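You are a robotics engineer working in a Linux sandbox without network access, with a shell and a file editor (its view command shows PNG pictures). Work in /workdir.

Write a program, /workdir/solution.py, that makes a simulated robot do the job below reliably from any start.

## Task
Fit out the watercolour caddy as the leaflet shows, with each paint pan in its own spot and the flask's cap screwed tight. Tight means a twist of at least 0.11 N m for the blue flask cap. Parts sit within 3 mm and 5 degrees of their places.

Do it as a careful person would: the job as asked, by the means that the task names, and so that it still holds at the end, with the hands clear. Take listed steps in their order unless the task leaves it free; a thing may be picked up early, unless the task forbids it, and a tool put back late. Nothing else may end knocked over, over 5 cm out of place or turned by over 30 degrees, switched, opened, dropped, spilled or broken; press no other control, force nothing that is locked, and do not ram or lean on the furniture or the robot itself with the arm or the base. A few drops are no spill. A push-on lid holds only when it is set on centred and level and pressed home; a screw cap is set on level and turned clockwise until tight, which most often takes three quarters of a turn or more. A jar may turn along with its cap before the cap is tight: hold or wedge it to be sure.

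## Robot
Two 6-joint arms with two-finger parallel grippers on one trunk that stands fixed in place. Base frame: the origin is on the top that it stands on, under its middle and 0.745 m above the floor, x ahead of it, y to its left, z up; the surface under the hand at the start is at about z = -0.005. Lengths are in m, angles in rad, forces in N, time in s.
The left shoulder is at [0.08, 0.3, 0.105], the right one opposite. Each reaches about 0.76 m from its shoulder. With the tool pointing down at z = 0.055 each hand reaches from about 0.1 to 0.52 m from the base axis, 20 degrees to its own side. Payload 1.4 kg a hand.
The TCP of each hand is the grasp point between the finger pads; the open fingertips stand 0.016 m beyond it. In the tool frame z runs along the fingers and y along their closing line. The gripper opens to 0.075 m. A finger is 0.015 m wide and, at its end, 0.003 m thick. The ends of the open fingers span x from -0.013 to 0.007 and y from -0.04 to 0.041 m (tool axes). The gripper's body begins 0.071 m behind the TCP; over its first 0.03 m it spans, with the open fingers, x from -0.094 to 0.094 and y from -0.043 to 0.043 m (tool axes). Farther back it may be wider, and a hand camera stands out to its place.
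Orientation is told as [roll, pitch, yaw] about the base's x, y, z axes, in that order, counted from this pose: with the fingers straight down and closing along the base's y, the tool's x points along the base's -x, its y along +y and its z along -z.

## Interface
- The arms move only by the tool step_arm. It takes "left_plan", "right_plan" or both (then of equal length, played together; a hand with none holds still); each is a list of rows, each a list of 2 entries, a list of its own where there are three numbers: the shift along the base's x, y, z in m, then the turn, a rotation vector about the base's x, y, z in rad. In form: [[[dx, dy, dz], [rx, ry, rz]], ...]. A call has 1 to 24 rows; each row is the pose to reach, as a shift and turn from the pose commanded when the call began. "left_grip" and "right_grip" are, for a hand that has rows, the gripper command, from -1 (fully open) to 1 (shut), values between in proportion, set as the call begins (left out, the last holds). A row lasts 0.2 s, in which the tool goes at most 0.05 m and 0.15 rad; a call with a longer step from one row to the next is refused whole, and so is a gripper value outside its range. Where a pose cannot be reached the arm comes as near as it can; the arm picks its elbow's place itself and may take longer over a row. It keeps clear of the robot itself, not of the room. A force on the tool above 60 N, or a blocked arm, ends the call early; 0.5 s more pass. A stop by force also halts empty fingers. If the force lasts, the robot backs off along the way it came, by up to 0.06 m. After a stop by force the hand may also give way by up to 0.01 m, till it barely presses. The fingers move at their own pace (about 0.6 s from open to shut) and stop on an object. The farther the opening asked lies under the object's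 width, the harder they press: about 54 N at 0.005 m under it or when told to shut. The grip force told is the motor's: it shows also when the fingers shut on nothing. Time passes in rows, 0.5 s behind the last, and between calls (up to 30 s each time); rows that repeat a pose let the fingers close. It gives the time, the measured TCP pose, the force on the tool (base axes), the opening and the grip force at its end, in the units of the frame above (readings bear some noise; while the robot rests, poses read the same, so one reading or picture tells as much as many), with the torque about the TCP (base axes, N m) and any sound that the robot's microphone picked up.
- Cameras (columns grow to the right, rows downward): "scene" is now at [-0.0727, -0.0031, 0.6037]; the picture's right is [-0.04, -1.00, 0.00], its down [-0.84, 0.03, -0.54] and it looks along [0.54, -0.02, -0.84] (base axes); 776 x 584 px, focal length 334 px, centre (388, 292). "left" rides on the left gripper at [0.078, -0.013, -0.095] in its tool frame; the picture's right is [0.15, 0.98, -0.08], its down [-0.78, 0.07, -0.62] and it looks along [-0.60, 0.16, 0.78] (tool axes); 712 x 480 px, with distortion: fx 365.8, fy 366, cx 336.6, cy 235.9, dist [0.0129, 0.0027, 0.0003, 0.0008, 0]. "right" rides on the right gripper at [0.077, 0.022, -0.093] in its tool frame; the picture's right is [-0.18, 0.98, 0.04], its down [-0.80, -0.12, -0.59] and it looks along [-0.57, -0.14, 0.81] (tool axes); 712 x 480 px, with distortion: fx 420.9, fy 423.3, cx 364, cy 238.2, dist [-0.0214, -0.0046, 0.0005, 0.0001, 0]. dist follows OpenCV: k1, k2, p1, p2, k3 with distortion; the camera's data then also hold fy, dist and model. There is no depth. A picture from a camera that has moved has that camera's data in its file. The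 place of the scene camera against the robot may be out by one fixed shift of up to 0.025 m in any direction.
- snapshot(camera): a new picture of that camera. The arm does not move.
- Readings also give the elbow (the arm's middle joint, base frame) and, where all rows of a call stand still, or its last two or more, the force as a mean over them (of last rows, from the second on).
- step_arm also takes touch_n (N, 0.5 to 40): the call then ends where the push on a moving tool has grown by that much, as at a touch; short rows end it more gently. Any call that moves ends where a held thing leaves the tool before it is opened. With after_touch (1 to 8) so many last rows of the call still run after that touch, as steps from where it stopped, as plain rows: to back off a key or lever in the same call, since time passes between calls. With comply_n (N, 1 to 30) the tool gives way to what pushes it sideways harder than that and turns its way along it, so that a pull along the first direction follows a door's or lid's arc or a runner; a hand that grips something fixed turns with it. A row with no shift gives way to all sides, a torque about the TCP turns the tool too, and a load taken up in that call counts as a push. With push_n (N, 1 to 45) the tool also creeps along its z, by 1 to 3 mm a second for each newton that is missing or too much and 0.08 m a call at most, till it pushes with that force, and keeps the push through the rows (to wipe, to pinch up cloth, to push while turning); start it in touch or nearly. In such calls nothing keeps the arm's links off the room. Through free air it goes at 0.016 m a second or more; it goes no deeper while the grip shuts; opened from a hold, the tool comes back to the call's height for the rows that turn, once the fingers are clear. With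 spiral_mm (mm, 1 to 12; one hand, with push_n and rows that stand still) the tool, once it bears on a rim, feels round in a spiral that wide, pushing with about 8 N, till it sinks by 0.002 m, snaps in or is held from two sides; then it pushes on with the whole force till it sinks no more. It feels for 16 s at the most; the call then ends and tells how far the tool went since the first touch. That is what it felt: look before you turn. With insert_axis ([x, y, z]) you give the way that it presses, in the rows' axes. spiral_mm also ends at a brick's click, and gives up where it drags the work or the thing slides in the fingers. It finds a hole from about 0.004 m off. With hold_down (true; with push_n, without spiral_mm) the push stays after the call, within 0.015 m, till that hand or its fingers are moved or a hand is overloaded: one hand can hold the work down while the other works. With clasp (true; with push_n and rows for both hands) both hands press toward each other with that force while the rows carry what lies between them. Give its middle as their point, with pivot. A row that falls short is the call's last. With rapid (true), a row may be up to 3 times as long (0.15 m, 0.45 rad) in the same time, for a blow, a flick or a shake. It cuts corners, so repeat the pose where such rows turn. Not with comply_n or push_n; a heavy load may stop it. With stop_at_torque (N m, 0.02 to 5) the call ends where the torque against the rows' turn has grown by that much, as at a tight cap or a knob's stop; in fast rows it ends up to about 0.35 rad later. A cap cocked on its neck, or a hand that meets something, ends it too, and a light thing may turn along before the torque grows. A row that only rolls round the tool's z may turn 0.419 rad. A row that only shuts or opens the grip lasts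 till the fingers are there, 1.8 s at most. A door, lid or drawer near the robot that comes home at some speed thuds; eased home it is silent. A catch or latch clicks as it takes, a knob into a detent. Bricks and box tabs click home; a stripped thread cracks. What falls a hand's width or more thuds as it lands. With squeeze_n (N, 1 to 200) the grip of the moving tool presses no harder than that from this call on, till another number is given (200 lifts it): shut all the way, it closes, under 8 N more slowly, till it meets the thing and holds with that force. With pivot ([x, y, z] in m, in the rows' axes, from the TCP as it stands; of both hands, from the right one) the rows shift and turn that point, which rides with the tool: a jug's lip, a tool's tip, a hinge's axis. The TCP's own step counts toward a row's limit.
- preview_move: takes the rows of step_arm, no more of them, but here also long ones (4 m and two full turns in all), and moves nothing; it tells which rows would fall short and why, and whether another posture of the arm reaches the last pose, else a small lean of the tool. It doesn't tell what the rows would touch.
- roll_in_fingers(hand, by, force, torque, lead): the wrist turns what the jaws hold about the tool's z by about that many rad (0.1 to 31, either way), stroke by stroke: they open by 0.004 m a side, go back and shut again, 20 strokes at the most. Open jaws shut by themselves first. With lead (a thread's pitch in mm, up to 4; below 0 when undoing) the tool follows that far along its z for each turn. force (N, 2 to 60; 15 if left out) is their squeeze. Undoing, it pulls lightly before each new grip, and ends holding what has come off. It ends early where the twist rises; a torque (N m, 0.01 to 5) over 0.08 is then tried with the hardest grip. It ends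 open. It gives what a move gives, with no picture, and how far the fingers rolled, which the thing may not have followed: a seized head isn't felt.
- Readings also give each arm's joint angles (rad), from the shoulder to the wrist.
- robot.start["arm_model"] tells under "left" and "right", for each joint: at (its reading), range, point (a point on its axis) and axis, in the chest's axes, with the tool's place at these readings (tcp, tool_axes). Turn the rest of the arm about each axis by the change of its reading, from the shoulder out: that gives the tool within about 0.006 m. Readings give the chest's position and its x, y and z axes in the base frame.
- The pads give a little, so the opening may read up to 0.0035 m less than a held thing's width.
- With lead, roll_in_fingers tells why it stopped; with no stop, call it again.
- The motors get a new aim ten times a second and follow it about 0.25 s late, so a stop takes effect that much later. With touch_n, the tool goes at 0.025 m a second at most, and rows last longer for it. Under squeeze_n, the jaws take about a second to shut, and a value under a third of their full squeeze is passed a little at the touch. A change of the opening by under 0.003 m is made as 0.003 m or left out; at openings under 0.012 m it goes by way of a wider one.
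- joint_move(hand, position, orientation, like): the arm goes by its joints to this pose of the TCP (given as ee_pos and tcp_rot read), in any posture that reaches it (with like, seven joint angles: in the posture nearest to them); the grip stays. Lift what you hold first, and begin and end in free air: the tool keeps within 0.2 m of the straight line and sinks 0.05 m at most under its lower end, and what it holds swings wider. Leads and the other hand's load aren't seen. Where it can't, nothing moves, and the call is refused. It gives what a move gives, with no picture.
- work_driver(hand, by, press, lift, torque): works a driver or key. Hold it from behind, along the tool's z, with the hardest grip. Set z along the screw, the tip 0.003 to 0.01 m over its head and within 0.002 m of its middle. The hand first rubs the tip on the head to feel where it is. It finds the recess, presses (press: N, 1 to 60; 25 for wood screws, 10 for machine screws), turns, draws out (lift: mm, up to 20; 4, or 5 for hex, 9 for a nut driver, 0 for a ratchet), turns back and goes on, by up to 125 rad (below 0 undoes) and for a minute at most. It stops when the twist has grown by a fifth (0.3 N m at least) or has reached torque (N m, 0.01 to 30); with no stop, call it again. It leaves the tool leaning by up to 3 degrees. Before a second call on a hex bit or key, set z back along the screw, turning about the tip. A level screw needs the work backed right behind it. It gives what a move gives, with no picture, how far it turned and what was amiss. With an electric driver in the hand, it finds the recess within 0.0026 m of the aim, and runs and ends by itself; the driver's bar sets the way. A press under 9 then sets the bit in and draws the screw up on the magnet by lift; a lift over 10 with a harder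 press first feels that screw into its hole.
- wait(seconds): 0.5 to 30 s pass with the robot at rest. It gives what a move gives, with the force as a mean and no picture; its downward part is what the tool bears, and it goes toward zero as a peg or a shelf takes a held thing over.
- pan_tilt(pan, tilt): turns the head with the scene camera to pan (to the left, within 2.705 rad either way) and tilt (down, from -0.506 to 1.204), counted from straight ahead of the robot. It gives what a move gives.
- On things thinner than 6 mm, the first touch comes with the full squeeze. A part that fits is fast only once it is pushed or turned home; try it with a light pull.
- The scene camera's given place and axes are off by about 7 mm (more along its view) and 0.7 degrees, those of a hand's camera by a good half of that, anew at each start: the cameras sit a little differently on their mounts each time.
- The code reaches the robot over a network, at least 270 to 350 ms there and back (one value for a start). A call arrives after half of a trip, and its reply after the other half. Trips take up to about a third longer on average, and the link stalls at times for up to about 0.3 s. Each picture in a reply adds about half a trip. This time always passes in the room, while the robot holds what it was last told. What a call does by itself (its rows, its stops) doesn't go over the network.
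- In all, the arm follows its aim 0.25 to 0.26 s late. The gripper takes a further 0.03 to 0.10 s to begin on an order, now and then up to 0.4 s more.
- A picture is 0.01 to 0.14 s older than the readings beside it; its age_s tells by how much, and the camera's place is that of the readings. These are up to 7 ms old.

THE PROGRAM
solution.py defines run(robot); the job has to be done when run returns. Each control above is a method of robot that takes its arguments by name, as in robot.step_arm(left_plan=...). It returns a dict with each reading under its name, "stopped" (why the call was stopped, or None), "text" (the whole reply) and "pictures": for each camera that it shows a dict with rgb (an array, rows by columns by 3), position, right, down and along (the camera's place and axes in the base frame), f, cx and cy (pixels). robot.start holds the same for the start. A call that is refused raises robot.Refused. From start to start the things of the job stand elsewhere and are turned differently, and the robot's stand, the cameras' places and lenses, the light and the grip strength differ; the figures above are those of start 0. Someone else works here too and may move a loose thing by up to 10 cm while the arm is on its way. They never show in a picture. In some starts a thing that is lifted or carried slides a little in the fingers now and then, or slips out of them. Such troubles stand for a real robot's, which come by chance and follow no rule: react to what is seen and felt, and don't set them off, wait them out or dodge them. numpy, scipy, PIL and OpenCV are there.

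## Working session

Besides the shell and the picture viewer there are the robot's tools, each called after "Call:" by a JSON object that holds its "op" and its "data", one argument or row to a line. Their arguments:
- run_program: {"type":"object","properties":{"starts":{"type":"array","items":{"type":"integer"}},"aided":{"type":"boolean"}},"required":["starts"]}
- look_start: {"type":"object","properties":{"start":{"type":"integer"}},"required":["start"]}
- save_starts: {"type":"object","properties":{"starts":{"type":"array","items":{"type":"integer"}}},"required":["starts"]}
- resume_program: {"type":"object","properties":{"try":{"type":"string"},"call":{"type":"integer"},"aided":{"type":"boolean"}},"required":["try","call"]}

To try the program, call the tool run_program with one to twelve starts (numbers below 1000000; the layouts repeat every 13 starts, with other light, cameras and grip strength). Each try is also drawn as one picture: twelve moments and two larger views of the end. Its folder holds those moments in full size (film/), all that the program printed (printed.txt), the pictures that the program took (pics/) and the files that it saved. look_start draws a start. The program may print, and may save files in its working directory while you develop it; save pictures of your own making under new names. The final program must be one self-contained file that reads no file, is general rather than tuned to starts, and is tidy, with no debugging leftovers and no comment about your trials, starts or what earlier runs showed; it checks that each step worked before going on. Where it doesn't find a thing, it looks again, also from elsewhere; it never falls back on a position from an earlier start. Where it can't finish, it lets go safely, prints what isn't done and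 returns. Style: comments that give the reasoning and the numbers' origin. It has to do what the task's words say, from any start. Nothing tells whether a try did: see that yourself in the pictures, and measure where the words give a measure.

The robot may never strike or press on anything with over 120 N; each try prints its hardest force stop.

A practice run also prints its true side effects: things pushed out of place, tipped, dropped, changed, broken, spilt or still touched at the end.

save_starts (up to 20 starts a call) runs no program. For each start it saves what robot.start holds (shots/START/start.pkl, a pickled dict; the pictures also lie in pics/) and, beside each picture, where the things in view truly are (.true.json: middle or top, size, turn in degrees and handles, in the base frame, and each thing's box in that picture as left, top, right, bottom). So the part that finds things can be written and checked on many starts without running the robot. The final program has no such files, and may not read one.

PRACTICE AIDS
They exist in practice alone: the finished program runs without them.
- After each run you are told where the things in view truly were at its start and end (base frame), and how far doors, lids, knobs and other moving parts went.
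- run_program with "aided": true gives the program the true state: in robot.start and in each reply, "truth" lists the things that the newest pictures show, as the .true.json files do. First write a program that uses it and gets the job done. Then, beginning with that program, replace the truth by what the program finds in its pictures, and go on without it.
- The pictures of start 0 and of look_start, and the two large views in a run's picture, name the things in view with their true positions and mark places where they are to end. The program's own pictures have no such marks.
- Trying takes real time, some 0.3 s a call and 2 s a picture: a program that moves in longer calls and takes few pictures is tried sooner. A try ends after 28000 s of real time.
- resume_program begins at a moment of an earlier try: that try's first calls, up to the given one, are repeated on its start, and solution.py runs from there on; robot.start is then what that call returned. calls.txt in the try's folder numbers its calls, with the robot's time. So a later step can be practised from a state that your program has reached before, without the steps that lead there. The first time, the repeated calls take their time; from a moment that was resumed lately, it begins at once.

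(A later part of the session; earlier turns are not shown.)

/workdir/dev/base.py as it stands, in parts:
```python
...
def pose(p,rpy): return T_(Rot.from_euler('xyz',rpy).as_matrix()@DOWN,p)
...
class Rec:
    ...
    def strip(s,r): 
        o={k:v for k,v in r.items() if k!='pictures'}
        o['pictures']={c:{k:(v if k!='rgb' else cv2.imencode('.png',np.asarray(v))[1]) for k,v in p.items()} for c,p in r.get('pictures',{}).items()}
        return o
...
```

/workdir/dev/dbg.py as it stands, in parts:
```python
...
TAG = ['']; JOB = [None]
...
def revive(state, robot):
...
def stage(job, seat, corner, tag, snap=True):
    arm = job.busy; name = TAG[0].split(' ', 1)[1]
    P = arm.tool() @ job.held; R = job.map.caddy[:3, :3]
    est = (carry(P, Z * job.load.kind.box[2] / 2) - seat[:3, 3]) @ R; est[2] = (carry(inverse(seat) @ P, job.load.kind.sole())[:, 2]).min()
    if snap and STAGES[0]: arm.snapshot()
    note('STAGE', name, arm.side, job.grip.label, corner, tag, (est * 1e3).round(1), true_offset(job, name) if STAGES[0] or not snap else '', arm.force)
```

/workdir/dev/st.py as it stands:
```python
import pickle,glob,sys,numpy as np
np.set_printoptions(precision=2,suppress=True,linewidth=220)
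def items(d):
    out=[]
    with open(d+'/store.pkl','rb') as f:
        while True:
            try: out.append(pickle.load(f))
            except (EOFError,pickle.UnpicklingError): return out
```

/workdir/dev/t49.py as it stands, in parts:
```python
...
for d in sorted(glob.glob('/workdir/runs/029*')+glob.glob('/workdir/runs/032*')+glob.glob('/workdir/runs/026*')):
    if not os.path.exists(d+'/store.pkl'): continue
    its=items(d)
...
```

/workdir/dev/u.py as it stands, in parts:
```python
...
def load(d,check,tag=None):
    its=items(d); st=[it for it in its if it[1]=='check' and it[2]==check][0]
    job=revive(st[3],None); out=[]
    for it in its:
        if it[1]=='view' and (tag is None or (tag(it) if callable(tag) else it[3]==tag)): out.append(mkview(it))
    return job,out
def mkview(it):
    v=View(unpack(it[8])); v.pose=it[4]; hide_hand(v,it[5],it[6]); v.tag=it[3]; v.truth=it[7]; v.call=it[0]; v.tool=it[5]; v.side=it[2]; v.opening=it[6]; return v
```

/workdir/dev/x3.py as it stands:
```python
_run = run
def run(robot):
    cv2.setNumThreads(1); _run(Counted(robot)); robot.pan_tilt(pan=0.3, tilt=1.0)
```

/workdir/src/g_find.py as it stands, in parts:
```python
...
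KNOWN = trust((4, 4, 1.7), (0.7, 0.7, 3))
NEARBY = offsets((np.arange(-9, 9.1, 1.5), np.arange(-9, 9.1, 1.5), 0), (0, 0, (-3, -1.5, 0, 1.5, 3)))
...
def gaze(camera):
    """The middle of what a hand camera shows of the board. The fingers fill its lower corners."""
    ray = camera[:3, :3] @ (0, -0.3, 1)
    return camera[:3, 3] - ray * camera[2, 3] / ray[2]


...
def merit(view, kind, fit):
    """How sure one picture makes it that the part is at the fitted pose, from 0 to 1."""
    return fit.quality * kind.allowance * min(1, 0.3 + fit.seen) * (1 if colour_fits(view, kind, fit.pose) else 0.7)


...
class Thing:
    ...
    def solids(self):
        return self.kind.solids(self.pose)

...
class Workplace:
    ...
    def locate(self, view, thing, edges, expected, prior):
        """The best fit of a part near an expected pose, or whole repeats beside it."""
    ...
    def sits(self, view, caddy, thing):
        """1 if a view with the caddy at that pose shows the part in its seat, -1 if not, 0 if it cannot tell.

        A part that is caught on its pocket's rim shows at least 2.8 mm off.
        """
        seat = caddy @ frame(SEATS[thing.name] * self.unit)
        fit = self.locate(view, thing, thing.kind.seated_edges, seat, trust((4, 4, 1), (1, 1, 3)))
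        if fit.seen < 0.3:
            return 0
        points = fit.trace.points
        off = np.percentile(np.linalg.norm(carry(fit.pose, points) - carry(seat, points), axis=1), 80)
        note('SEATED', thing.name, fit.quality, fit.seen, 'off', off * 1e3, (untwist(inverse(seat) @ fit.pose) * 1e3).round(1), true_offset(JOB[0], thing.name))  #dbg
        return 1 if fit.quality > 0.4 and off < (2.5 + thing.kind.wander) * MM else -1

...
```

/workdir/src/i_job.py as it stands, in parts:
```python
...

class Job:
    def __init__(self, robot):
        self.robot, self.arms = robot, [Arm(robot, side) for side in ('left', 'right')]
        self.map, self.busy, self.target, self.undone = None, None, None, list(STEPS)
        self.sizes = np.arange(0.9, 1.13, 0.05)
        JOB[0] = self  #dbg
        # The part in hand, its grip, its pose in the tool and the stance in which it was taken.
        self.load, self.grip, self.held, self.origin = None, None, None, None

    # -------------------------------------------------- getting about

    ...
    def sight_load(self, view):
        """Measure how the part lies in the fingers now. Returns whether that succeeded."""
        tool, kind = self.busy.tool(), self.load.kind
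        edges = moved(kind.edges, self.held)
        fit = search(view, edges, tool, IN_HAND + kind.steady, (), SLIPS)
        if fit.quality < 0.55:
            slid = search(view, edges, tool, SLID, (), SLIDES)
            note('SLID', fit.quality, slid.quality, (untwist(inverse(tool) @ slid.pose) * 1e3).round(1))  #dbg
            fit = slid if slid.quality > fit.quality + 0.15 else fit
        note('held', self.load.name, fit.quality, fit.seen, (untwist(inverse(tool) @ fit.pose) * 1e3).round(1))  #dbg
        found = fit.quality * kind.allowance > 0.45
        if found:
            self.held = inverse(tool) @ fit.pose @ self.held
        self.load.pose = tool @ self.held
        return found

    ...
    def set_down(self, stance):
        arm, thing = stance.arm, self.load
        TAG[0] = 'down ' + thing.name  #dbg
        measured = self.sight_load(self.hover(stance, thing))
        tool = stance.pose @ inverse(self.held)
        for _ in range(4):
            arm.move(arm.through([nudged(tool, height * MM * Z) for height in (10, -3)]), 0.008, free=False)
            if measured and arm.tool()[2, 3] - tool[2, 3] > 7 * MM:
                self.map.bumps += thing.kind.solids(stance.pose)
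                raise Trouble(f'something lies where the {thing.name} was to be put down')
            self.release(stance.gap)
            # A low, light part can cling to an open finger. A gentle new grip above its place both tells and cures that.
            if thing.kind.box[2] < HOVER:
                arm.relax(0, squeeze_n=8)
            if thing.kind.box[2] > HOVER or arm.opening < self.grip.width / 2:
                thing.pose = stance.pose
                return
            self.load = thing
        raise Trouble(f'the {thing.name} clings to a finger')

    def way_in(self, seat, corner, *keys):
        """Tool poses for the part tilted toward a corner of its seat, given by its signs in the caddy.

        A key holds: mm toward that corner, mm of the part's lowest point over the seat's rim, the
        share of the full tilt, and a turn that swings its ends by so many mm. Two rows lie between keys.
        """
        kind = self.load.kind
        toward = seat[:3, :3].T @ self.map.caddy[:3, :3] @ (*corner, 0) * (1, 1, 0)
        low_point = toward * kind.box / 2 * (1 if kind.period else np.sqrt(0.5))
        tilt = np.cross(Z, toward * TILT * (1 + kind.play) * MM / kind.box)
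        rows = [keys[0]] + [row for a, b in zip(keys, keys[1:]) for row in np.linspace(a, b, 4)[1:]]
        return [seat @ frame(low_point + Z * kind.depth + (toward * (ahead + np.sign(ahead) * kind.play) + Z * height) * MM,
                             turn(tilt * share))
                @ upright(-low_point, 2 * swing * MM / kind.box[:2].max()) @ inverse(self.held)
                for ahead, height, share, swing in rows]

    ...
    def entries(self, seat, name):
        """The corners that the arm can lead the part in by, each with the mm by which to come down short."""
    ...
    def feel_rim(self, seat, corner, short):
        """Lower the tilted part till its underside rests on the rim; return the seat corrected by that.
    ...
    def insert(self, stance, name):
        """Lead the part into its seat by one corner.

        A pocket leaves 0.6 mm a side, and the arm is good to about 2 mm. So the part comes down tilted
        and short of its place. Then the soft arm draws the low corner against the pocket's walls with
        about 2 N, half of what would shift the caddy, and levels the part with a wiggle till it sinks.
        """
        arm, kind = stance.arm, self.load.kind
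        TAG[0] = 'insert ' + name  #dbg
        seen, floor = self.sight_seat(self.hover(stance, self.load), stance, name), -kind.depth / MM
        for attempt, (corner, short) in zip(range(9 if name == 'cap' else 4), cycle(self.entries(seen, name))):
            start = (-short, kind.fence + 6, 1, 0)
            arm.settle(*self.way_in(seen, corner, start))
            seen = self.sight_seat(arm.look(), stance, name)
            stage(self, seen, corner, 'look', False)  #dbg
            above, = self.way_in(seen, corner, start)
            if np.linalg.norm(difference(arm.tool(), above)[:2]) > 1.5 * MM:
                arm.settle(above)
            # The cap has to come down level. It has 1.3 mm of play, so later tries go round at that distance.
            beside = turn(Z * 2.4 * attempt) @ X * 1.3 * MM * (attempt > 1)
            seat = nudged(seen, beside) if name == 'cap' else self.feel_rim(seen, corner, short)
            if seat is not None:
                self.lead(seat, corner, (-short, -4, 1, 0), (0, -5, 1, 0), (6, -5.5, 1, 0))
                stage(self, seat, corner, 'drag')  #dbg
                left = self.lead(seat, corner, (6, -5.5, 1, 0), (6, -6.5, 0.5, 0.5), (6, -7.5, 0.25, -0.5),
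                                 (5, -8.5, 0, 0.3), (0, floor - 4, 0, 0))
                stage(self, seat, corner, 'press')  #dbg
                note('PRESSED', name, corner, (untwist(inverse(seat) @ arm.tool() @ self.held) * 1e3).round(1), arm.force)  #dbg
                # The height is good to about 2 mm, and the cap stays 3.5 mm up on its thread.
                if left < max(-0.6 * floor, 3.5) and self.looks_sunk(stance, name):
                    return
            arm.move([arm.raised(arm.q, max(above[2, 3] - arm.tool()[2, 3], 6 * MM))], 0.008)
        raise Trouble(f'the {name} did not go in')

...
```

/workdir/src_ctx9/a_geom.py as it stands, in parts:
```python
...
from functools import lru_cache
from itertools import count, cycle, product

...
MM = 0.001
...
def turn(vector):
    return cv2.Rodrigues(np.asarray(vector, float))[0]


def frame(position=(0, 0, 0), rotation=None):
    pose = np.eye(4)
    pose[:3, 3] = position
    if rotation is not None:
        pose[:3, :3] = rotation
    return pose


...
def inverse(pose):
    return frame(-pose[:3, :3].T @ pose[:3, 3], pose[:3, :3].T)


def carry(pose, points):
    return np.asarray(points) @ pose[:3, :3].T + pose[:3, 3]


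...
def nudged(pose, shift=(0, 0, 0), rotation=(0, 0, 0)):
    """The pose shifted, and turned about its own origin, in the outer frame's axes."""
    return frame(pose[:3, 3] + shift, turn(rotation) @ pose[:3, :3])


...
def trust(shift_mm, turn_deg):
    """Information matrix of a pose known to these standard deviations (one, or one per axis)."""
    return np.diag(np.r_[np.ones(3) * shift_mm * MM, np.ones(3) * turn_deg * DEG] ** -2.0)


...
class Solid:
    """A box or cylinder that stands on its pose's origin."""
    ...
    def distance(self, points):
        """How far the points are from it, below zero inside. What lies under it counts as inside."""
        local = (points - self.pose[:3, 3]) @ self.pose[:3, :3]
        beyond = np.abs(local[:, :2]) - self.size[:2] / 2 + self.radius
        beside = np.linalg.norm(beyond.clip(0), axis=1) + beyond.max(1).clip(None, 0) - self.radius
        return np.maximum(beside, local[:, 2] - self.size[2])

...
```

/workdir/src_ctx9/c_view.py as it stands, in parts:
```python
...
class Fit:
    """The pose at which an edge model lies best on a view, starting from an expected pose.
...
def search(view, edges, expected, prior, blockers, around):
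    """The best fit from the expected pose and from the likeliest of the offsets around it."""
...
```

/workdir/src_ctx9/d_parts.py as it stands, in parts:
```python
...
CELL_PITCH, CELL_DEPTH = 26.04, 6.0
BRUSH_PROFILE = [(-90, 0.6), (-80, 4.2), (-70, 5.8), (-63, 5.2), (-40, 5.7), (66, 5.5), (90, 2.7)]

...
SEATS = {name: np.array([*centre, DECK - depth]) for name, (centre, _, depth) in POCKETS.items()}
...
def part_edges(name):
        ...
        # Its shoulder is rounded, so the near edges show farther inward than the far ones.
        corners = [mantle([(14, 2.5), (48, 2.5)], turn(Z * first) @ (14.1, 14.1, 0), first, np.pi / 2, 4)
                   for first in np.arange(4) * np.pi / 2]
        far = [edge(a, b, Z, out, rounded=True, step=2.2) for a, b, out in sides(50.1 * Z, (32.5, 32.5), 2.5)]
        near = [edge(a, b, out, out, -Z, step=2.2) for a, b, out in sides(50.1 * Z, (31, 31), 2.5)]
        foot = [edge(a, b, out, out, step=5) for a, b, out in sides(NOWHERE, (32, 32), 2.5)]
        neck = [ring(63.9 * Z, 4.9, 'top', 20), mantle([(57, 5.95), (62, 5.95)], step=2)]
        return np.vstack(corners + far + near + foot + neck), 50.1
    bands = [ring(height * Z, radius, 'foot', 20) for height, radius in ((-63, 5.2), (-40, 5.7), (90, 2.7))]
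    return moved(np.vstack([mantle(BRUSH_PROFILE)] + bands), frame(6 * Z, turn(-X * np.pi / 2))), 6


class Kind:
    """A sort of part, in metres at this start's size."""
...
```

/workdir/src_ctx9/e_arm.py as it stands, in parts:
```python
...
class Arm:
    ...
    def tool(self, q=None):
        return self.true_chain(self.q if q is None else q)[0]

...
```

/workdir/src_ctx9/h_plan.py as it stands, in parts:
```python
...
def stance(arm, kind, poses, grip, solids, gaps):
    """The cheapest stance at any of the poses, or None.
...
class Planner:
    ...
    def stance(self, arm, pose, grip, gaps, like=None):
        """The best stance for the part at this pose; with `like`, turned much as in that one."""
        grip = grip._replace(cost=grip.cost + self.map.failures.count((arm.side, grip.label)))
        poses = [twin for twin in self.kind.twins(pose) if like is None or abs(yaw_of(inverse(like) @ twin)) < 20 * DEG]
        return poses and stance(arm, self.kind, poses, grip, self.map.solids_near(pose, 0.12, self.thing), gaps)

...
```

View /workdir/v/a.jpg

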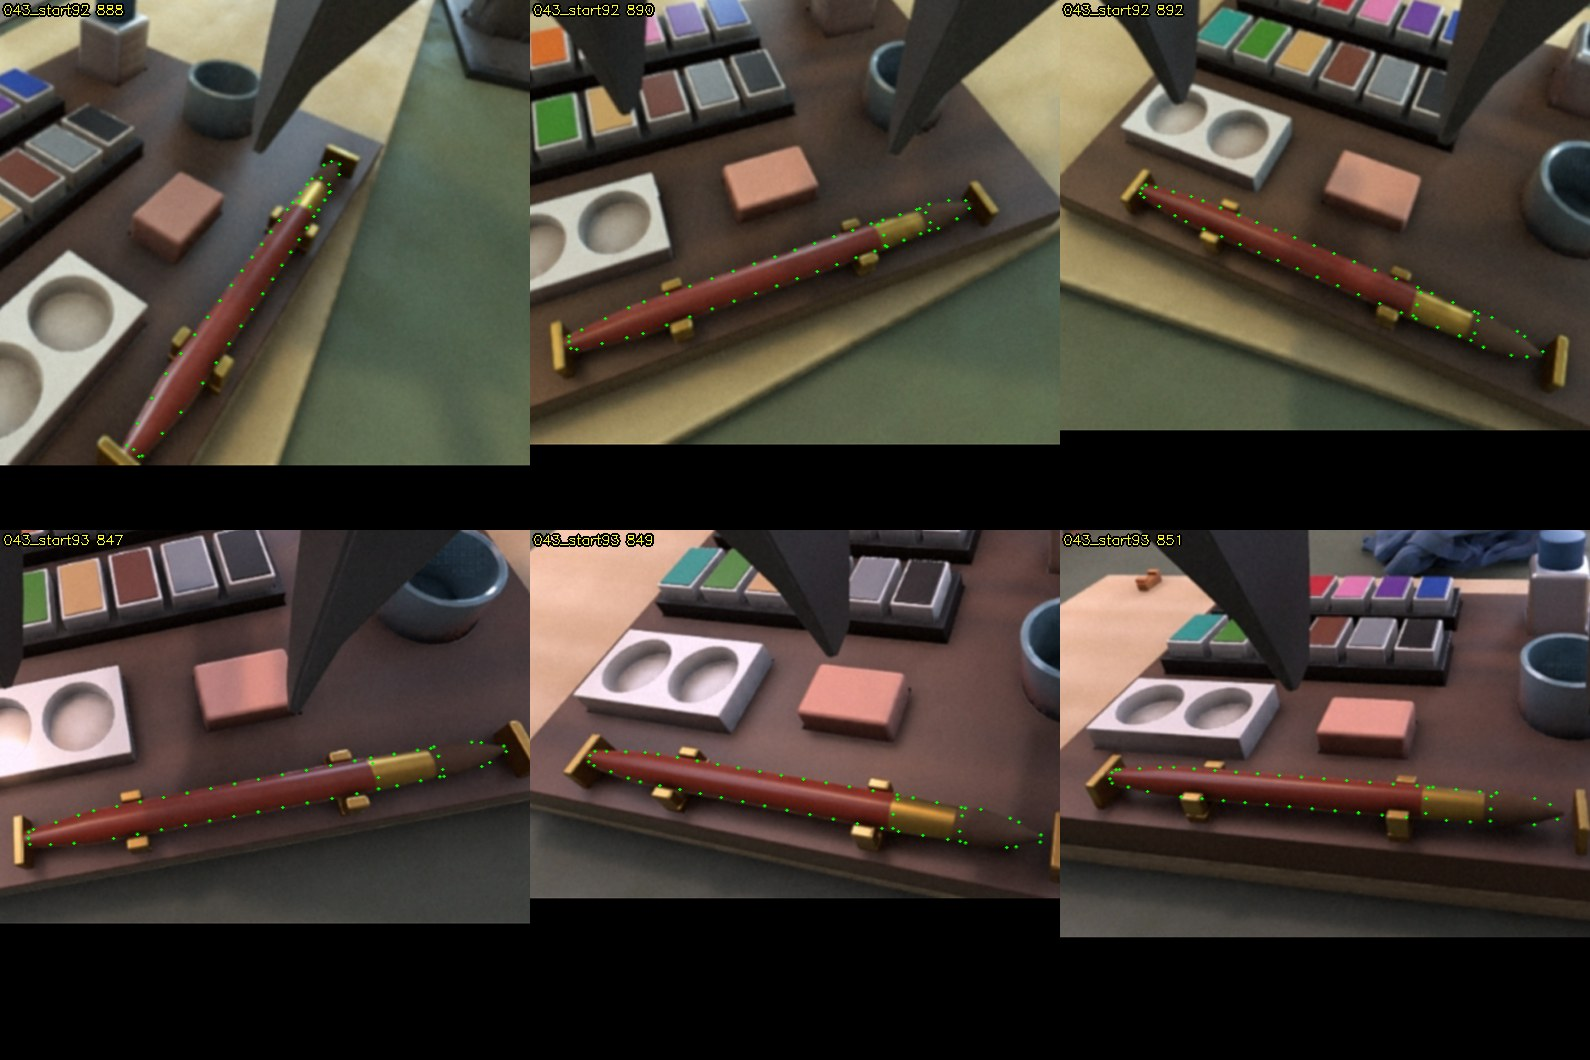

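```bash
cd /workdir/dev && cat > t58.py <<'EOF'
from u import *
import u
S=pickle.load(open('t56.pkl','rb')); R={}; Yo={}
# wrong poses of the brush in its seat's frame: on either stop, on a prong, beside
def about(y,ax,a): return frame(Y*y*MM)@frame(rotation=turn(ax*a))@frame(-Y*y*MM)
W={'in':np.eye(4),'tail':frame(Y*4*MM)@about(-30,X,0.055),'hair':frame(-Y*4*MM)@about(50,X,-0.035),'prong':about(50,Z,0.1)@about(50,X,-0.1),'beside':frame((17*MM,0,-4*MM))}
prof={'old':BRUSH_PROFILE,'new':[(-90, 0.6), (-80, 4.2), (-70, 5.8), (-63, 5.4), (-40, 5.9), (64, 5.7), (90, 2.7)]}
for pn in prof:
  u.BRUSH_PROFILE=prof[pn]
  for d,it,C,unit,B in S:
    v=mkview(it); k=Kind('brush',unit); seat0=C@frame(SEATS['brush']*unit); B=[Solid(*b) for b in B]
    for w,P in W.items():
        seat=seat0@(frame(Y*1.5*MM)@inverse(P) if w!='in' else P)
        t=Fit(v,k.edges,seat,trust((.3,1,.1),(.1,.1,.2)),B,reaches=(3,2,2))
        if t.seen<.3: continue
        f=search(v,k.edges,seat,trust((4,4,1),(1,1,3)),B,NEARBY); g=search(v,k.edges,seat,trust((4,4,1),(1,1,3))+k.steady,B,NEARBY)
        off=lambda f: np.percentile(np.linalg.norm(carry(f.pose,f.trace.points)-carry(seat,f.trace.points),axis=1),80)*1e3
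        R.setdefault((pn,w),[]).append((t.quality,f.quality,g.quality,off(t),off(f),off(g),t.seen))
        if w=='in' and pn=='new' and t.seen>.8: Yo.setdefault(d,[]).append((inverse(seat)@t.pose)[1,3]*1e3)
pickle.dump(R,open('t58.pkl','wb'))
for k,A in R.items():
    A=np.array(A); print(k,len(A),'tight q',np.percentile(A[:,0],[5,25,50,75,95]).round(2),'free q',np.percentile(A[:,1],[5,50]).round(2),'pass now %.2f'%((A[:,1]>.4)&(A[:,4]<3.5)).mean(),'steady %.2f'%((A[:,2]>.4)&(A[:,5]<3.5)).mean(),*['tight-%.2f %.2f'%(m,((A[:,0]>.4)&(A[:,0]>A[:,1]-m)&(A[:,3]<3.5)).mean()) for m in (.1,.15,.2,1)])
print({d[-2:]:round(float(np.median(y)),1) for d,y in Yo.items()})
EOF
time python3 t58.py | head -20
```

```text
('old', 'in') 212 tight q [0.43 0.53 0.59 0.67 0.78] free q [0.52 0.69] pass now 0.88 steady 0.97 tight-0.10 0.63 tight-0.15 0.83 tight-0.20 0.90 tight-1.00 0.97
('old', 'tail') 210 tight q [0.29 0.37 0.42 0.5  0.6 ] free q [0.49 0.63] pass now 0.25 steady 0.31 tight-0.10 0.15 tight-0.15 0.26 tight-0.20 0.41 tight-1.00 0.62
('old', 'hair') 211 tight q [0.3  0.39 0.47 0.55 0.71] free q [0.49 0.66] pass now 0.42 steady 0.55 tight-0.10 0.28 tight-0.15 0.39 tight-0.20 0.51 tight-1.00 0.71
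('old', 'prong') 207 tight q [0.24 0.28 0.32 0.38 0.5 ] free q [0.32 0.44] pass now 0.16 steady 0.18 tight-0.10 0.07 tight-0.15 0.12 tight-0.20 0.17 tight-1.00 0.23
('old', 'beside') 203 tight q [0.03 0.1  0.25 0.36 0.5 ] free q [0.33 0.46] pass now 0.22 steady 0.22 tight-0.10 0.15 tight-0.15 0.16 tight-0.20 0.17 tight-1.00 0.18
('new', 'in') 212 tight q [0.48 0.59 0.67 0.73 0.83] free q [0.58 0.74] pass now 0.89 steady 0.93 tight-0.10 0.69 tight-0.15 0.84 tight-0.20 0.93 tight-1.00 0.99
('new', 'tail') 211 tight q [0.29 0.38 0.45 0.51 0.6 ] free q [0.48 0.68] pass now 0.20 steady 0.28 tight-0.10 0.10 tight-0.15 0.21 tight-0.20 0.34 tight-1.00 0.65
('new', 'hair') 211 tight q [0.34 0.43 0.53 0.64 0.78] free q [0.5  0.73] pass now 0.46 steady 0.58 tight-0.10 0.31 tight-0.15 0.49 tight-0.20 0.65 tight-1.00 0.82
('new', 'prong') 207 tight q [0.23 0.28 0.32 0.37 0.53] free q [0.33 0.46] pass now 0.14 steady 0.17 tight-0.10 0.05 tight-0.15 0.08 tight-0.20 0.12 tight-1.00 0.20
('new', 'beside') 202 tight q [0.03 0.1  0.25 0.35 0.48] free q [0.33 0.45] pass now 0.18 steady 0.18 tight-0.10 0.14 tight-0.15 0.15 tight-0.20 0.16 tight-1.00 0.17
{'71': 1.2, '73': 1.1, '75': 1.4, '76': 1.1, '77': 1.4, '72': 1.0, '74': 0.5, '79': 1.3, '80': 1.3, '81': 1.3, '82': 1.3, '83': -0.1, '10': 1.3, '88': 1.7, '89': 1.2, '92': 1.3, '93': 1.3, '94': 1.1, '95': 0.6}
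real	4m16.515s
user	3m56.156s
sys	0m19.800s
```

```bash
cd /workdir && grep "SEATED brush.*TRUE" runs/0[234]*/notes.txt | cut -c1-170 | head -12; grep -h "STAGE cap\|PRESSED cap\|held cap\|ROUTE cap\|SUNK cap\|SEATED flask" runs/043_start96/notes.txt | grep -v "press \[" | cut -c1-170 | head -60
```

```text
runs/021_start52/notes.txt:[687] SEATED brush 0.661 0.743 [-0.   1.4 -1.4  9.3 -1.2  3. ] ('TRUE', array([ 0.6,  2.7, -4.7]), 93)
runs/025_start71/notes.txt:[838] SEATED brush 0.724 1.0 off 1.311 [0.1 1.2 0.4 5.8 0.5 1.9] ('TRUE', array([ 0.7,  2.1, -0.1]), 90)
runs/025_start71/notes.txt:[838] SEATED brush 0.854 0.527 off 1.912 [ 0.6  1.3  0.9  6.1 -0.9  6.4] ('TRUE', array([ 0.7,  2.1, -0.1]), 90)
runs/025_start71/notes.txt:[838] SEATED brush 0.71 0.42 off 2.292 [ 0.7  1.7  0.8  8.8 -0.7  2.2] ('TRUE', array([ 0.7,  2.1, -0.1]), 90)
runs/025_start71/notes.txt:[838] SEATED brush 0.627 0.687 off 0.865 [-0.2  0.6  0.4 -1.1  0.8 -2.4] ('TRUE', array([ 0.7,  2.1, -0.1]), 90)
runs/025_start71/notes.txt:[838] SEATED brush 0.714 0.513 off 2.603 [ 0.2  2.4  0.5 -5.6  0.7 -2.7] ('TRUE', array([ 0.7,  2.1, -0.1]), 90)
runs/025_start71/notes.txt:[838] SEATED brush 0.655 0.347 off 2.486 [-0.   2.4  0.3  3.4 -0.6  5.8] ('TRUE', array([ 0.7,  2.1, -0.1]), 90)
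[590] SEATED flask 0.646 1.0 off 2.443 [ -1.   -2.1   1.1  -2.7  11.3 -17. ] ('TRUE', array([-0.2, -0.5, -1.1]), 0)
[590] ROUTE cap right True 0.953 1.74 (0, 0.25, 0)
[599] held cap 0.875 0.556 [-0.8  0.1 -0.6 -1.3 22.   0.2]
[602] held cap 0.943 0.556 [ 0.1  0.  -0.3 -0.9  7.8  0.2]
[602] STAGE cap right (0, 0.25, 0) (0, 0) look [-1.9 -0.1 18.5] None [2.  2.6 0.5]
[606] STAGE cap right (0, 0.25, 0) (0, 0) drag [ 1.3  2.3 11.7]  [-0.2 -1.2  3.8]
[607] PRESSED cap (0, 0) [  2.9   1.2  11.4   4.1 -38.1   1.5] [ 0.2 -0.1  6.4]
[612] held cap 0.932 0.574 [-0.2  0.  -0.2  0.7 23.1 -0.3]
[612] STAGE cap right (0, 0.25, 0) (0, 0) look [-0.3 -0.5 19. ] None [-0.7 -0.8 -0.5]
[613] STAGE cap right (0, 0.25, 0) (0, 0) drag [ 1.9  0.9 11.7]  [0.  0.9 2. ]
[614] PRESSED cap (0, 0) [  2.7  -0.8  11.7  -3.8 -37.9   3.8] [ 0.8 -0.1  7.4]
[618] held cap 0.816 0.574 [-0.4 -0.1  0.1  1.9 26.3 -0.5]
[618] STAGE cap right (0, 0.25, 0) (0, 0) look [-0.3  0.3 19.4] None [-0.5 -0.3 -0.3]
[619] STAGE cap right (0, 0.25, 0) (0, 0) drag [ 0.4  1.5 11.3]  [-0.3  0.2  2.1]
[620] PRESSED cap (0, 0) [  2.2   2.   11.5   8.4 -33.9   4.5] [-0.4  0.5  4.9]
[624] held cap 0.92 0.593 [ 0.1  0.1 -0.4 -0.6  7.6  0.1]
[624] STAGE cap right (0, 0.25, 0) (0, 0) look [ 0.5 -1.1 18.4] None [-1.  -1.4 -1. ]
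[625] STAGE cap right (0, 0.25, 0) (0, 0) drag [ 1.7  0.6 11.7]  [-1.3  0.3  4. ]
[626] PRESSED cap (0, 0) [  2.4   0.1  12.2   1.  -34.5   3.3] [ 0.5 -0.4  5.3]
[631] held cap 0.834 0.593 [-0.4 -0.1  0.  -0.6 27.   0.3]
[631] STAGE cap right (0, 0.25, 0) (0, 0) look [ 1.4 -0.4 20.7] None [-1.4 -2.  -0.8]
[632] STAGE cap right (0, 0.25, 0) (0, 0) drag [ 3.4  0.5 12. ]  [0.6 1.1 3.4]
[633] PRESSED cap (0, 0) [  3.8  -1.5  12.3   0.9 -37.9   4.4] [0.1 0.4 6.5]
[638] held cap 0.733 0.593 [-0.4 -0.1 -0.2 -1.1 39.   0.5]
[638] STAGE cap right (0, 0.25, 0) (0, 0) look [ 0.8 -0.1 19.9] None [-0.9 -0.4 -0.6]
[639] STAGE cap right (0, 0.25, 0) (0, 0) drag [ 0.6  2.2 12.1]  [-0.3 -0.6  3.5]
[640] PRESSED cap (0, 0) [  4.    1.7  12.    7.  -37.5  10.4] [0.3 0.2 6.5]
[644] held cap 0.669 0.6 [-0.4  0.  -0.3  0.2 38.  -0.1]
[644] STAGE cap right (0, 0.25, 0) (0, 0) look [ 0.6 -0.4 18.7] None [1.4 1.1 0.1]
[645] STAGE cap right (0, 0.25, 0) (0, 0) drag [ 1.5  1.5 11.1]  [-0.7  0.3  2.4]
[646] PRESSED cap (0, 0) [  5.8   0.1  12.2   3.1 -41.1   4.3] [-0.3 -1.2  6.4]
[649] held cap 0.772 0.6 [-0.3  0.  -0.3  0.8 38.6 -0.4]
[649] STAGE cap right (0, 0.25, 0) (0, 0) look [ 0.3 -0.3 19.4] None [ 0.5  0.6 -0.7]
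[650] STAGE cap right (0, 0.25, 0) (0, 0) drag [ 1.8  1.8 12. ]  [0.2 1.1 1.9]
[651] PRESSED cap (0, 0) [  8.6   1.5  11.7   2.8 -52.5   5.7] [1.2 1.2 6.5]
[654] held cap 0.843 0.6 [-0.6 -0.  -0.  -0.6 50.2  0.3]
[654] STAGE cap right (0, 0.25, 0) (0, 0) look [ 1.1 -1.1 18.5] None [-0.5 -0.1 -0.3]
[655] STAGE cap right (0, 0.25, 0) (0, 0) drag [ 2.6  1.  11.3]  [-0.2  0.1  2.1]
[656] PRESSED cap (0, 0) [  7.3  -0.   11.    3.4 -43.3   2.1] [-1.3 -1.8  5.7]
[661] held cap 0.924 0.582 [-0.1  0.2 -0.8  0.9 42.5 -0.9]
[677] ROUTE cap left True 0.425 0.865 (0, 0, 0)
[687] held cap 0.82 0.556 [ 1.5  0.1 -0.  -0.  36.5  0. ]
[690] held cap 0.902 0.574 [ 0.1 -0.  -0.1  0.1 -4.1  0. ]
[690] STAGE cap left (0, 0, 0) (0, 0) look [-0.1 -0.1 18.2] ('TRUE', array([-0.3, -1.5, 16.8]), 3) [-0.3  0.7  0. ]
[691] STAGE cap left (0, 0, 0) (0, 0) drag [ 1.   0.4 10.5]  [1.1 0.5 1.5]
[692] PRESSED cap (0, 0) [ 0.2 -0.2  3.  -6.8  0.   1.3] [ 0.4 -1.1  4.1]
[695] held cap 0.882 0.556 [ 0.2 -0.1 -0.4  0.7 31.2  0. ]
[695] SUNK cap [-0.6 -0.4  4.  -6.6 25.5  1.1] ('TRUE', array([-0.2, -0.5,  3.8]), 1)
```

```bash
cd /workdir && cat > dev/capst.py <<'EOF'
import re,glob,sys,numpy as np
for f in sorted(sum((glob.glob(f'/workdir/runs/{p}*/notes.txt') for p in sys.argv[1:]),[])):
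    out=[];side=''
    for l in open(f):
        m=re.search(r'STAGE cap (\w+) (\(.*?\)) .* (look|drag|press) \[([^\]]*)\]',l)
        if m:
            v=np.array(m[4].split(),float); s=m[1][0]+m[2].split(',')[1].strip(' )')
            if m[3]=='look':
                t=re.search(r'array\((.*?)\)',l); b=np.array(eval(t[1]))-v if t else None
                out.append((s if s!=side else '')+(' b(%.1f,%.1f)'%tuple(b[:2]) if t else '')); side=s
            if m[3]=='drag': out[-1]+=' %.1f,%.1f,%.0f'%tuple(v)
            if m[3]=='press': out[-1]+=' IN' if v[2]<7 else ''
    if out: print(f.split('/')[-2][-7:],' |'.join(out))
EOF
python3 dev/capst.py 02 03 04 | head -40
```

```text
start69 l0 b(0.7,0.7) -0.4,0.3,6 IN
start71 l0 b(0.1,1.1) -0.1,0.4,7 IN
start73 r0 b(0.2,0.1) -0.5,-0.2,5 IN
start75 r-0.25 b(0.5,0.4) 0.8,-0.1,11 | b(0.7,0.7) -0.5,0.3,6 IN
start76 r0 b(0.0,0.2) -0.5,0.5,4 IN
start77 r0.25 1.2,0.9,11 | 0.6,1.7,11 | 0.3,-0.7,8 IN
start72 r0 0.3,0.6,4 IN
start74 r-0.25 2.0,-0.2,8 | 1.9,-0.8,8 | 1.1,-1.1,6 IN
start79 r0 b(0.8,-0.2) 0.7,1.5,11 | b(1.0,0.0) 0.2,0.2,6 IN
start80 r-0.25 b(-0.9,1.2) -0.1,0.9,9 | b(-1.1,1.3) -0.6,2.1,9 | b(-1.4,0.6) -1.8,0.7,2 IN
start81 r-0.25 b(0.5,0.2) -0.0,1.6,11 IN
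start82 l0 b(2.6,2.3) 0.8,-1.1,8 | b(1.0,1.3) 1.2,0.3,9 | b(0.8,0.6) 0.7,-0.6,11 IN
start83 r0.25 1.7,0.4,11 | 1.8,1.8,12 | 2.1,1.0,12 | 0.1,0.4,12 |l0 0.8,0.0,8 IN
start84 l0 b(-1.6,-0.3) -1.0,-1.0,9 IN
tart110 l0 b(-0.3,1.5) 0.1,0.4,6 IN
start88 l0 b(4.6,3.4) 1.2,0.3,8 IN
start88 l0 b(2.6,0.7) 0.8,2.1,12 | b(0.5,0.7) 1.5,1.0,12 | b(1.1,0.4) 1.5,1.3,13 | b(2.0,0.2) -0.3,-1.4,12 | b(0.7,0.3) -0.5,0.6,6 IN
start89 r0 -0.1,0.2,4 IN
start92 r0 -0.1,2.9,9 | -1.0,-0.7,4 IN
start93 r-0.25 b(-1.1,-0.3) -1.4,-0.9,4 IN
start94 l0 b(2.0,0.4) 0.3,-0.8,11 | b(1.1,0.4) 1.3,-0.7,10 | b(1.3,0.0) -1.0,1.4,8 IN
start95 l0 b(-0.3,0.8) 0.5,0.2,5 IN
start96 r0.25 1.3,2.3,12 | 1.9,0.9,12 | 0.4,1.5,11 | 1.7,0.6,12 | 3.4,0.5,12 | 0.6,2.2,12 | 1.5,1.5,11 | 1.8,1.8,12 | 2.6,1.0,11 |l0 b(-0.2,-1.4) 1.0,0.4,10 IN
```

```bash
cd /workdir && python3 - <<'EOF'
import sys; sys.path.insert(0,'/workdir/dev'); from ed import *
sub('i_job.py',"        if fit.quality < 0.55:\n","        if fit.quality < 0.55 and not kind.steady.any():\n")
sub('g_find.py',"seat, trust((4, 4, 1), (1, 1, 3)))","seat, trust((4, 4, 1), (1, 1, 3)) + thing.kind.steady)")
sub('i_job.py',"(toward * (ahead + np.sign(ahead) * kind.play) + Z * height)","(toward * ahead * (1 + kind.play / 6) + Z * height)")
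sub('i_job.py',"(5, -8.5, 0, 0.3), (0, floor - 4, 0, 0))","(5, -8.5, 0, 0.3), (-kind.play / 2, floor - 4, 0, 0))")
sub('i_job.py',"""            # The cap has to come down level. It has 1.3 mm of play, so later tries go round at that distance.
            beside = turn(Z * 2.4 * attempt) @ X * 1.3 * MM * (attempt > 1)
            seat = nudged(seen, beside) if name == 'cap' else self.feel_rim(seen, corner, short)
""","""            seat = aim_cap(seen, strays) if name == 'cap' else self.feel_rim(seen, corner, short)
""")
sub('i_job.py',"""                stage(self, seat, corner, 'drag')  #dbg
""","""                strays.append((arm.tool() @ self.held - seat)[:3, 3] * (1, 1, 0))
                stage(self, seat, corner, 'drag')  #dbg
""")
sub('i_job.py',"""        arm, kind = stance.arm, self.load.kind
        TAG[0] = 'insert""","""        arm, kind, strays = stance.arm, self.load.kind, []
        TAG[0] = 'insert""")
sub('i_job.py',"for attempt, (corner, short) in zip(range(9 if name == 'cap' else 4), cycle(self.entries(seen, name))):","for corner, short in islice(cycle(self.entries(seen, name)), 9 if name == 'cap' else 4):")
sub('a_geom.py',"count, cycle, product","count, cycle, islice, product")
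sub('i_job.py',"""

class Job:""",'''

def aim_cap(seat, strays):
    """Where to aim the cap, given how far from its aim the arm came down in the tries before.

    It has to come down level. It has 1.3 mm of play, so later tries go round at that distance.
    """
    beside = turn(Z * 2.4 * len(strays)) @ X * 1.3 * MM * (len(strays) > 1)
    return nudged(seat, beside - sum(strays) / (len(strays) + 0.5))


class Job:''')
sub('i_job.py',"""            if measured and arm.tool()[2, 3] - tool[2, 3] > 7 * MM:
                self.map.bumps += thing.kind.solids(stance.pose)
""","""            # If a second place feels too high as well, it is the part that hangs low.
            if measured and not self.map.bumps and arm.tool()[2, 3] - tool[2, 3] > 7 * MM:
                self.map.bumps = thing.kind.solids(stance.pose)
""")
sub('i_job.py',"""                thing.pose = stance.pose
                return
""","""                thing.pose, self.map.bumps = stance.pose, []
                return
""")
EOF
grep -n "bumps" src/*; cat dev/t46.py
```

```text
src/g_find.py:113:        self.caddy_lost, self.lost_kind, self.bumps = False, None, []  # bumps: solids that were felt but not seen
src/h_plan.py:72:        solids = self.map.caddy_solids() + self.map.part_solids(self.thing) + self.map.bumps
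src/i_job.py:231:            if measured and not self.map.bumps and arm.tool()[2, 3] - tool[2, 3] > 7 * MM:
src/i_job.py:232:                self.map.bumps = thing.kind.solids(stance.pose)
src/i_job.py:239:                thing.pose, self.map.bumps = stance.pose, []
from u import *
import u
u.note=lambda *a:None
# re-run identify on survey views, then track each take view of racks/brush; compare to truth
for d in sys.argv[1:]:
    d='/workdir/runs/'+d; its=items(d); ck=[it for it in its if it[1]=='check' and it[2]=='survey'][0]
    job=revive(ck[3],None); m=job.map; m.kinds={n:Kind(n,m.unit) for n in Kind.TABLE}
    old=m.things; m.things=[]
    vs=[mkview(it) for it in its if it[1]=='view' and it[3]=='survey' and it[0]<=ck[0]][:34]
    m.identify(vs,.62)
    c=[t for t in job.truth0 if 'caddy' in t['name']][0]; z0=c['foot_top_z'][0]; W=m.board@inverse(upright((*c['centre'][:2],z0),np.radians(c['yaw']+90)))
    T={}
    for v in vs:
        for t in v.truth or []: T[t['name']]=carry(W,(*t['centre'][:2],z0))
    P=np.array(list(T.values()))
    err=lambda ts:np.array([np.linalg.norm((P-t.pose[:3,3])[:,:2],axis=1).min()*1e3 for t in ts])
    print(d[-2:],'old',err(old).round(0),'\n   new',err(m.things).round(0))
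    for it in its:
        if it[1]=='view' and it[3] in('take rack','take brush'):
            v=mkview(it); ts=[t for t in m.things if t.kind.name==it[3][5:]]
            if not ts: continue
            t=min(ts,key=lambda t:np.linalg.norm((t.pose-v.tool)[:3,3])); keep=t.pose
            P=np.array([carry(W,(*x['centre'][:2],z0)) for x in v.truth])
            a=err([t]); ok=m.track(v,t); print(it[0],it[3],a.round(1),ok,err([t]).round(1),'z %.1f'%(t.pose[2,3]*1e3)); t.pose=keep
```

```bash
cd /workdir/dev && cat > t59.py <<'EOF'
from u import *
import u; u.note=lambda *a:None
prof={'old':BRUSH_PROFILE,'new':[(-90, 0.6), (-80, 4.2), (-70, 5.8), (-63, 5.4), (-40, 5.9), (64, 5.7), (90, 2.7)]}
Q={p:[] for p in prof}
for d in sys.argv[1:]:
    d='/workdir/runs/'+d; its=items(d); c=[it for it in its if it[1]=='check' and it[2]=='survey']
    if not c: continue
    job=revive(c[0][3],None); m=job.map; b=[t for t in m.things if t.name=='brush']
    if not b: continue
    b=b[0]; vs=[mkview(it) for it in its if it[1]=='view' and it[3]=='survey' and it[0]<=c[0][0] and np.linalg.norm(gaze(it[4])-b.pose[:3,3])<.2]
    tk=[mkview(it) for it in its if it[1]=='view' and it[3]=='take brush'][:1]; m.things=[b]; s=d[-7:]
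    for pn in prof:
        u.BRUSH_PROFILE=prof[pn]; k=b.kind=Kind('brush',m.unit)
        q=np.sort([merit(v,k,Fit(v,k.edges,b.pose,KNOWN,reaches=(8,5,3,2))) for v in vs])[-3:].mean(); Q[pn].append(q); s+=f' | {pn} {q:.2f}'
        for v in tk:
            f=m.locate(v,b,k.edges,b.pose,KNOWN+k.steady); g=search(v,k.edges,b.pose,KNOWN+k.steady,(),NEARBY)
            s+=' take %.2f %d %.1f (%.2f %d %.1f)'%(f.quality,f.count,(inverse(b.pose)@f.pose)[1,3]*1e3,g.quality,g.count,(inverse(b.pose)@g.pose)[1,3]*1e3)
    print(s)
print({p:(np.mean(q),np.min(q)) for p,q in Q.items()})
EOF
time python3 t59.py $(ls -la ../runs/0[234]*/store.pkl | awk '$5>8e6{print $9}' | sed 's#../runs/##; s#/store.pkl##' | tail -26) 2>&1 | head -40
```

```text
start71 | old 0.79 take 0.42 121 4.3 (0.42 121 4.3) | new 0.84 take 0.81 123 4.3 (0.41 122 4.2)
start72 | old 0.92 | new 0.91
start73 | old 0.87 take 0.81 121 0.0 (0.81 121 0.0) | new 0.87 take 0.80 122 -0.1 (0.80 122 -0.1)
start75 | old 0.83 take 0.81 116 0.2 (0.81 116 0.2) | new 0.80 take 0.71 116 0.1 (0.71 116 0.1)
start76 | old 0.74 take 0.81 123 2.1 (0.81 123 2.1) | new 0.77 take 0.84 125 2.0 (0.84 125 2.0)
start77 | old 0.87 take 0.84 125 -1.0 (0.84 125 -1.0) | new 0.87 take 0.84 127 -1.1 (0.84 127 -1.1)
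start72 | old 0.89 take 0.85 133 -4.0 (0.85 133 -4.0) | new 0.90 take 0.89 135 -4.0 (0.89 135 -4.0)
start74 | old 0.88 take 0.79 125 1.7 (0.79 125 1.7) | new 0.84 take 0.82 127 1.7 (0.82 127 1.7)
start78 | old 0.91 | new 0.91
start79 | old 0.94 take 0.82 119 1.7 (0.82 119 1.7) | new 0.90 take 0.84 119 1.5 (0.84 119 1.5)
start80 | old 0.88 take 0.84 123 -0.7 (0.84 123 -0.7) | new 0.91 take 0.85 125 -0.8 (0.85 125 -0.8)
start81 | old 0.83 take 0.79 123 -1.0 (0.79 123 -1.0) | new 0.85 take 0.82 125 -1.1 (0.82 125 -1.1)
start82 | old 0.90 take 0.74 113 -1.7 (0.74 113 -1.7) | new 0.90 take 0.89 115 -1.8 (0.89 115 -1.8)
start83 | old 0.93 take 0.79 112 -2.6 (0.79 112 -2.6) | new 0.92 take 0.84 113 -2.7 (0.84 113 -2.7)
start84 | old 0.92 take 0.77 129 -1.6 (0.77 129 -1.6) | new 0.92 take 0.79 130 -1.3 (0.75 131 -1.7)
start97 | old 0.93 | new 0.94
tart110 | old 0.88 take 0.67 130 -3.0 (0.67 130 -3.0) | new 0.89 take 0.76 132 -3.1 (0.76 132 -3.1)
start88 | old 0.88 | new 0.86
start88 | old 0.87 take 0.80 114 0.7 (0.80 114 0.7) | new 0.85 take 0.81 116 0.5 (0.81 116 0.5)
start89 | old 0.85 take 0.80 117 -1.0 (0.80 117 -1.0) | new 0.86 take 0.80 119 -1.1 (0.80 119 -1.1)
start92 | old 0.86 take 0.84 140 -0.6 (0.84 140 -0.6) | new 0.85 take 0.80 142 -0.6 (0.80 142 -0.6)
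start93 | old 0.87 take 0.86 116 0.6 (0.86 116 0.6) | new 0.85 take 0.84 117 0.4 (0.84 117 0.4)
start94 | old 0.86 take 0.79 115 -0.8 (0.75 115 -0.9) | new 0.88 take 0.86 117 -1.0 (0.86 117 -1.0)
start95 | old 0.90 take 0.70 127 -1.3 (0.70 127 -1.3) | new 0.91 take 0.76 129 -1.3 (0.76 129 -1.3)
start96 | old 0.79 take 0.82 144 0.3 (0.78 145 0.3) | new 0.78 take 0.81 147 0.3 (0.81 147 0.3)
{'old': (np.float64(0.8709788759867351), np.float64(0.7405198613802592)), 'new': (np.float64(0.8719656865157579), np.float64(0.7680648366610209))}
real	0m13.432s
user	0m12.264s
sys	0m1.164s
```

```bash
cd /workdir && python3 - <<'EOF'
import sys; sys.path.insert(0,'/workdir/dev'); from ed import *
sub('d_parts.py',"(-63, 5.2), (-40, 5.7), (66, 5.5), (90, 2.7)]","(-63, 5.4), (-40, 5.9), (64, 5.7), (90, 2.7)]")
sub('d_parts.py',"for height, radius in ((-63, 5.2), (-40, 5.7), (90, 2.7))]","for height, radius in BRUSH_PROFILE if height in (-63, -40, 90)]")
EOF
python3 dev/build.py dev/x3.py
awk -F'[][]' '$2>=790 && $2<=815' runs/043_start92/notes.txt | grep "dish" | cut -c1-150; grep "guess dish" runs/043_start92/notes.txt | head -1 | cut -c1-150; echo; awk -F'[][]' '$2>=405 && $2<=440' runs/043_start93/notes.txt | grep "track\|ROUTE\|TROU\|guess\|stray" | cut -c1-150; echo;  awk -F'[][]' '$2<=190' runs/043_start94/notes.txt | grep "track\|TROU\|guess rack" | cut -c1-150; echo; awk -F'[][]' '$2>=750 && $2<=800' runs/043_start94/notes.txt | grep "eraser" | cut -c1-150
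```

```text
1902 lines
[790] ROUTE dish left True 0.501 1.056 (1, 0, 0)
[794] track dish 0.034 1.0 [-0.1  0.1  0.7  0.3  1.7  5.2] z 0.7
[794] TROUBLE the dish is not where it was
[810] guess dish 0.939 [0.972 0.928 0.917 0.916 0.897] free TAKEN [  36.  -207.4    0. ] 103
[810] ROUTE dish left True 1.318 1.609 (1, -0.25, 0)
[814] track dish 0.904 1.0 [ 0.4 -1.8  4.  -8.2  5.3  1.8] z 4.0
[814] COLOUR dish None
[124] guess dish 0.945 [0.951 0.946 0.938 0.922 0.901 0.898] free TAKEN [  25.7 -495.3    0. ] 1

[414] ROUTE green pan left True 1.899 0.781 (1, 0, 0)
[416] track green pan 0.776 1.0 [ 4.8 -5.4  1.8  2.9 -4.3  4.5] z 1.8
[416] TROUBLE there is no room for the fingers at the green pan
[431] guess pan 0.855 [0.909 0.86  0.798 0.676] free TAKEN [ -18.4 -270.8    0. ] 18
[431] ROUTE green pan left True 1.057 1.473 (1, 0.25, 0)
[435] track green pan 0.841 1.0 [-0.1 -3.4  2.7 -0.2  1.3 14.9] z 2.7

[114] guess rack 0.905 [0.916 0.915 0.885 0.814 0.776 0.667] free TAKEN [144.5   2.8  -0. ] 1
[114] guess rack 0.753 [0.863 0.701 0.695 0.693 0.688 0.676] free TAKEN [ 136.  -352.9    0. ] 0
[119] track rack 0.886 0.779 [ 1.4 -1.6  0.4 -3.9 -5.5 -0.3] z 0.4
[148] track rack 0.799 0.878 [ 0.5 -0.6 -2.5 -9.5 -8.8 -1.2] z -2.5
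[148] track yellow pan 0.732 1.0 [-0.  -0.6 -2.6 -2.9  0.8  8.3] z -2.6
[167] track rack 0.297 0.564 [105.7  40.2   2.2  70.   17.9   7.6] z 2.2
[167] TROUBLE the rack is not where it was
[179] guess rack 0.786 [0.875 0.787 0.695 0.677] free TAKEN [  67.1 -223.1    0. ] 106
[183] track rack 0.879 0.803 [ 2.3 -1.4  3.9 -8.3 -0.7 -3. ] z 3.9

[752] ROUTE eraser right False 0.404 0.642 (1, 0, 0)
[755] track eraser 0.682 1.0 [3.5 3.3 0.  3.  8.4 1.3] z 0.0
[755] COLOUR eraser None
[760] stray eraser [ 1.7  0.  -0.9 -0.  -2.2 -0. ] gap 0.006 cost 0.415 dw -1.4
[762] held eraser 0.87 0.571 [-0.8 -0.   3.9  4.6 -6.5 -1.9]
[779] guess eraser 0.776 [0.852 0.755 0.72  0.688] free TAKEN [ -65.1 -186.3    0. ] 60
[779] ROUTE eraser left True 0.414 0.722 (0, 0, 0)
[782] track eraser 0.652 1.0 [ -0.   -2.8   2.7 -18.   13.7  13.1] z 2.7
[782] COLOUR eraser None
[786] stray eraser [ 0.9  0.   2.  -0.  -3.6 -0. ] gap 0.006 cost 0.414 dw -2.1
[789] held eraser 0.823 0.679 [  2.7  -0.1  -4.3  -3.5 -57.5   1.7]
[793] held eraser 0.877 0.679 [  0.4  -0.   -0.2  -2.  -14.6  -0.9]
[793] STAGE eraser left (0, 0, 0) (1, 1) look [-5.8 -5.8 12.5] None [ 0.3 -0.1 -0.1]
[797] STAGE eraser left (0, 0, 0) (1, 1) touch [-4.9 -6.5  5.9]  [1.7 0.  6.8]
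[798] STAGE eraser left (0, 0, 0) (1, 1) drag [2.1 2.2 1.5]  [ 0.5 -0.7 -0.2]
[799] STAGE eraser left (0, 0, 0) (1, 1) press [0.6 0.4 0.3]  [ 1.5 -0.7  3.4]
[799] PRESSED eraser (1, 1) [ 0.6  0.4  0.3  3.4 -1.4  0.2] [ 1.5 -0.7  3.4]
```

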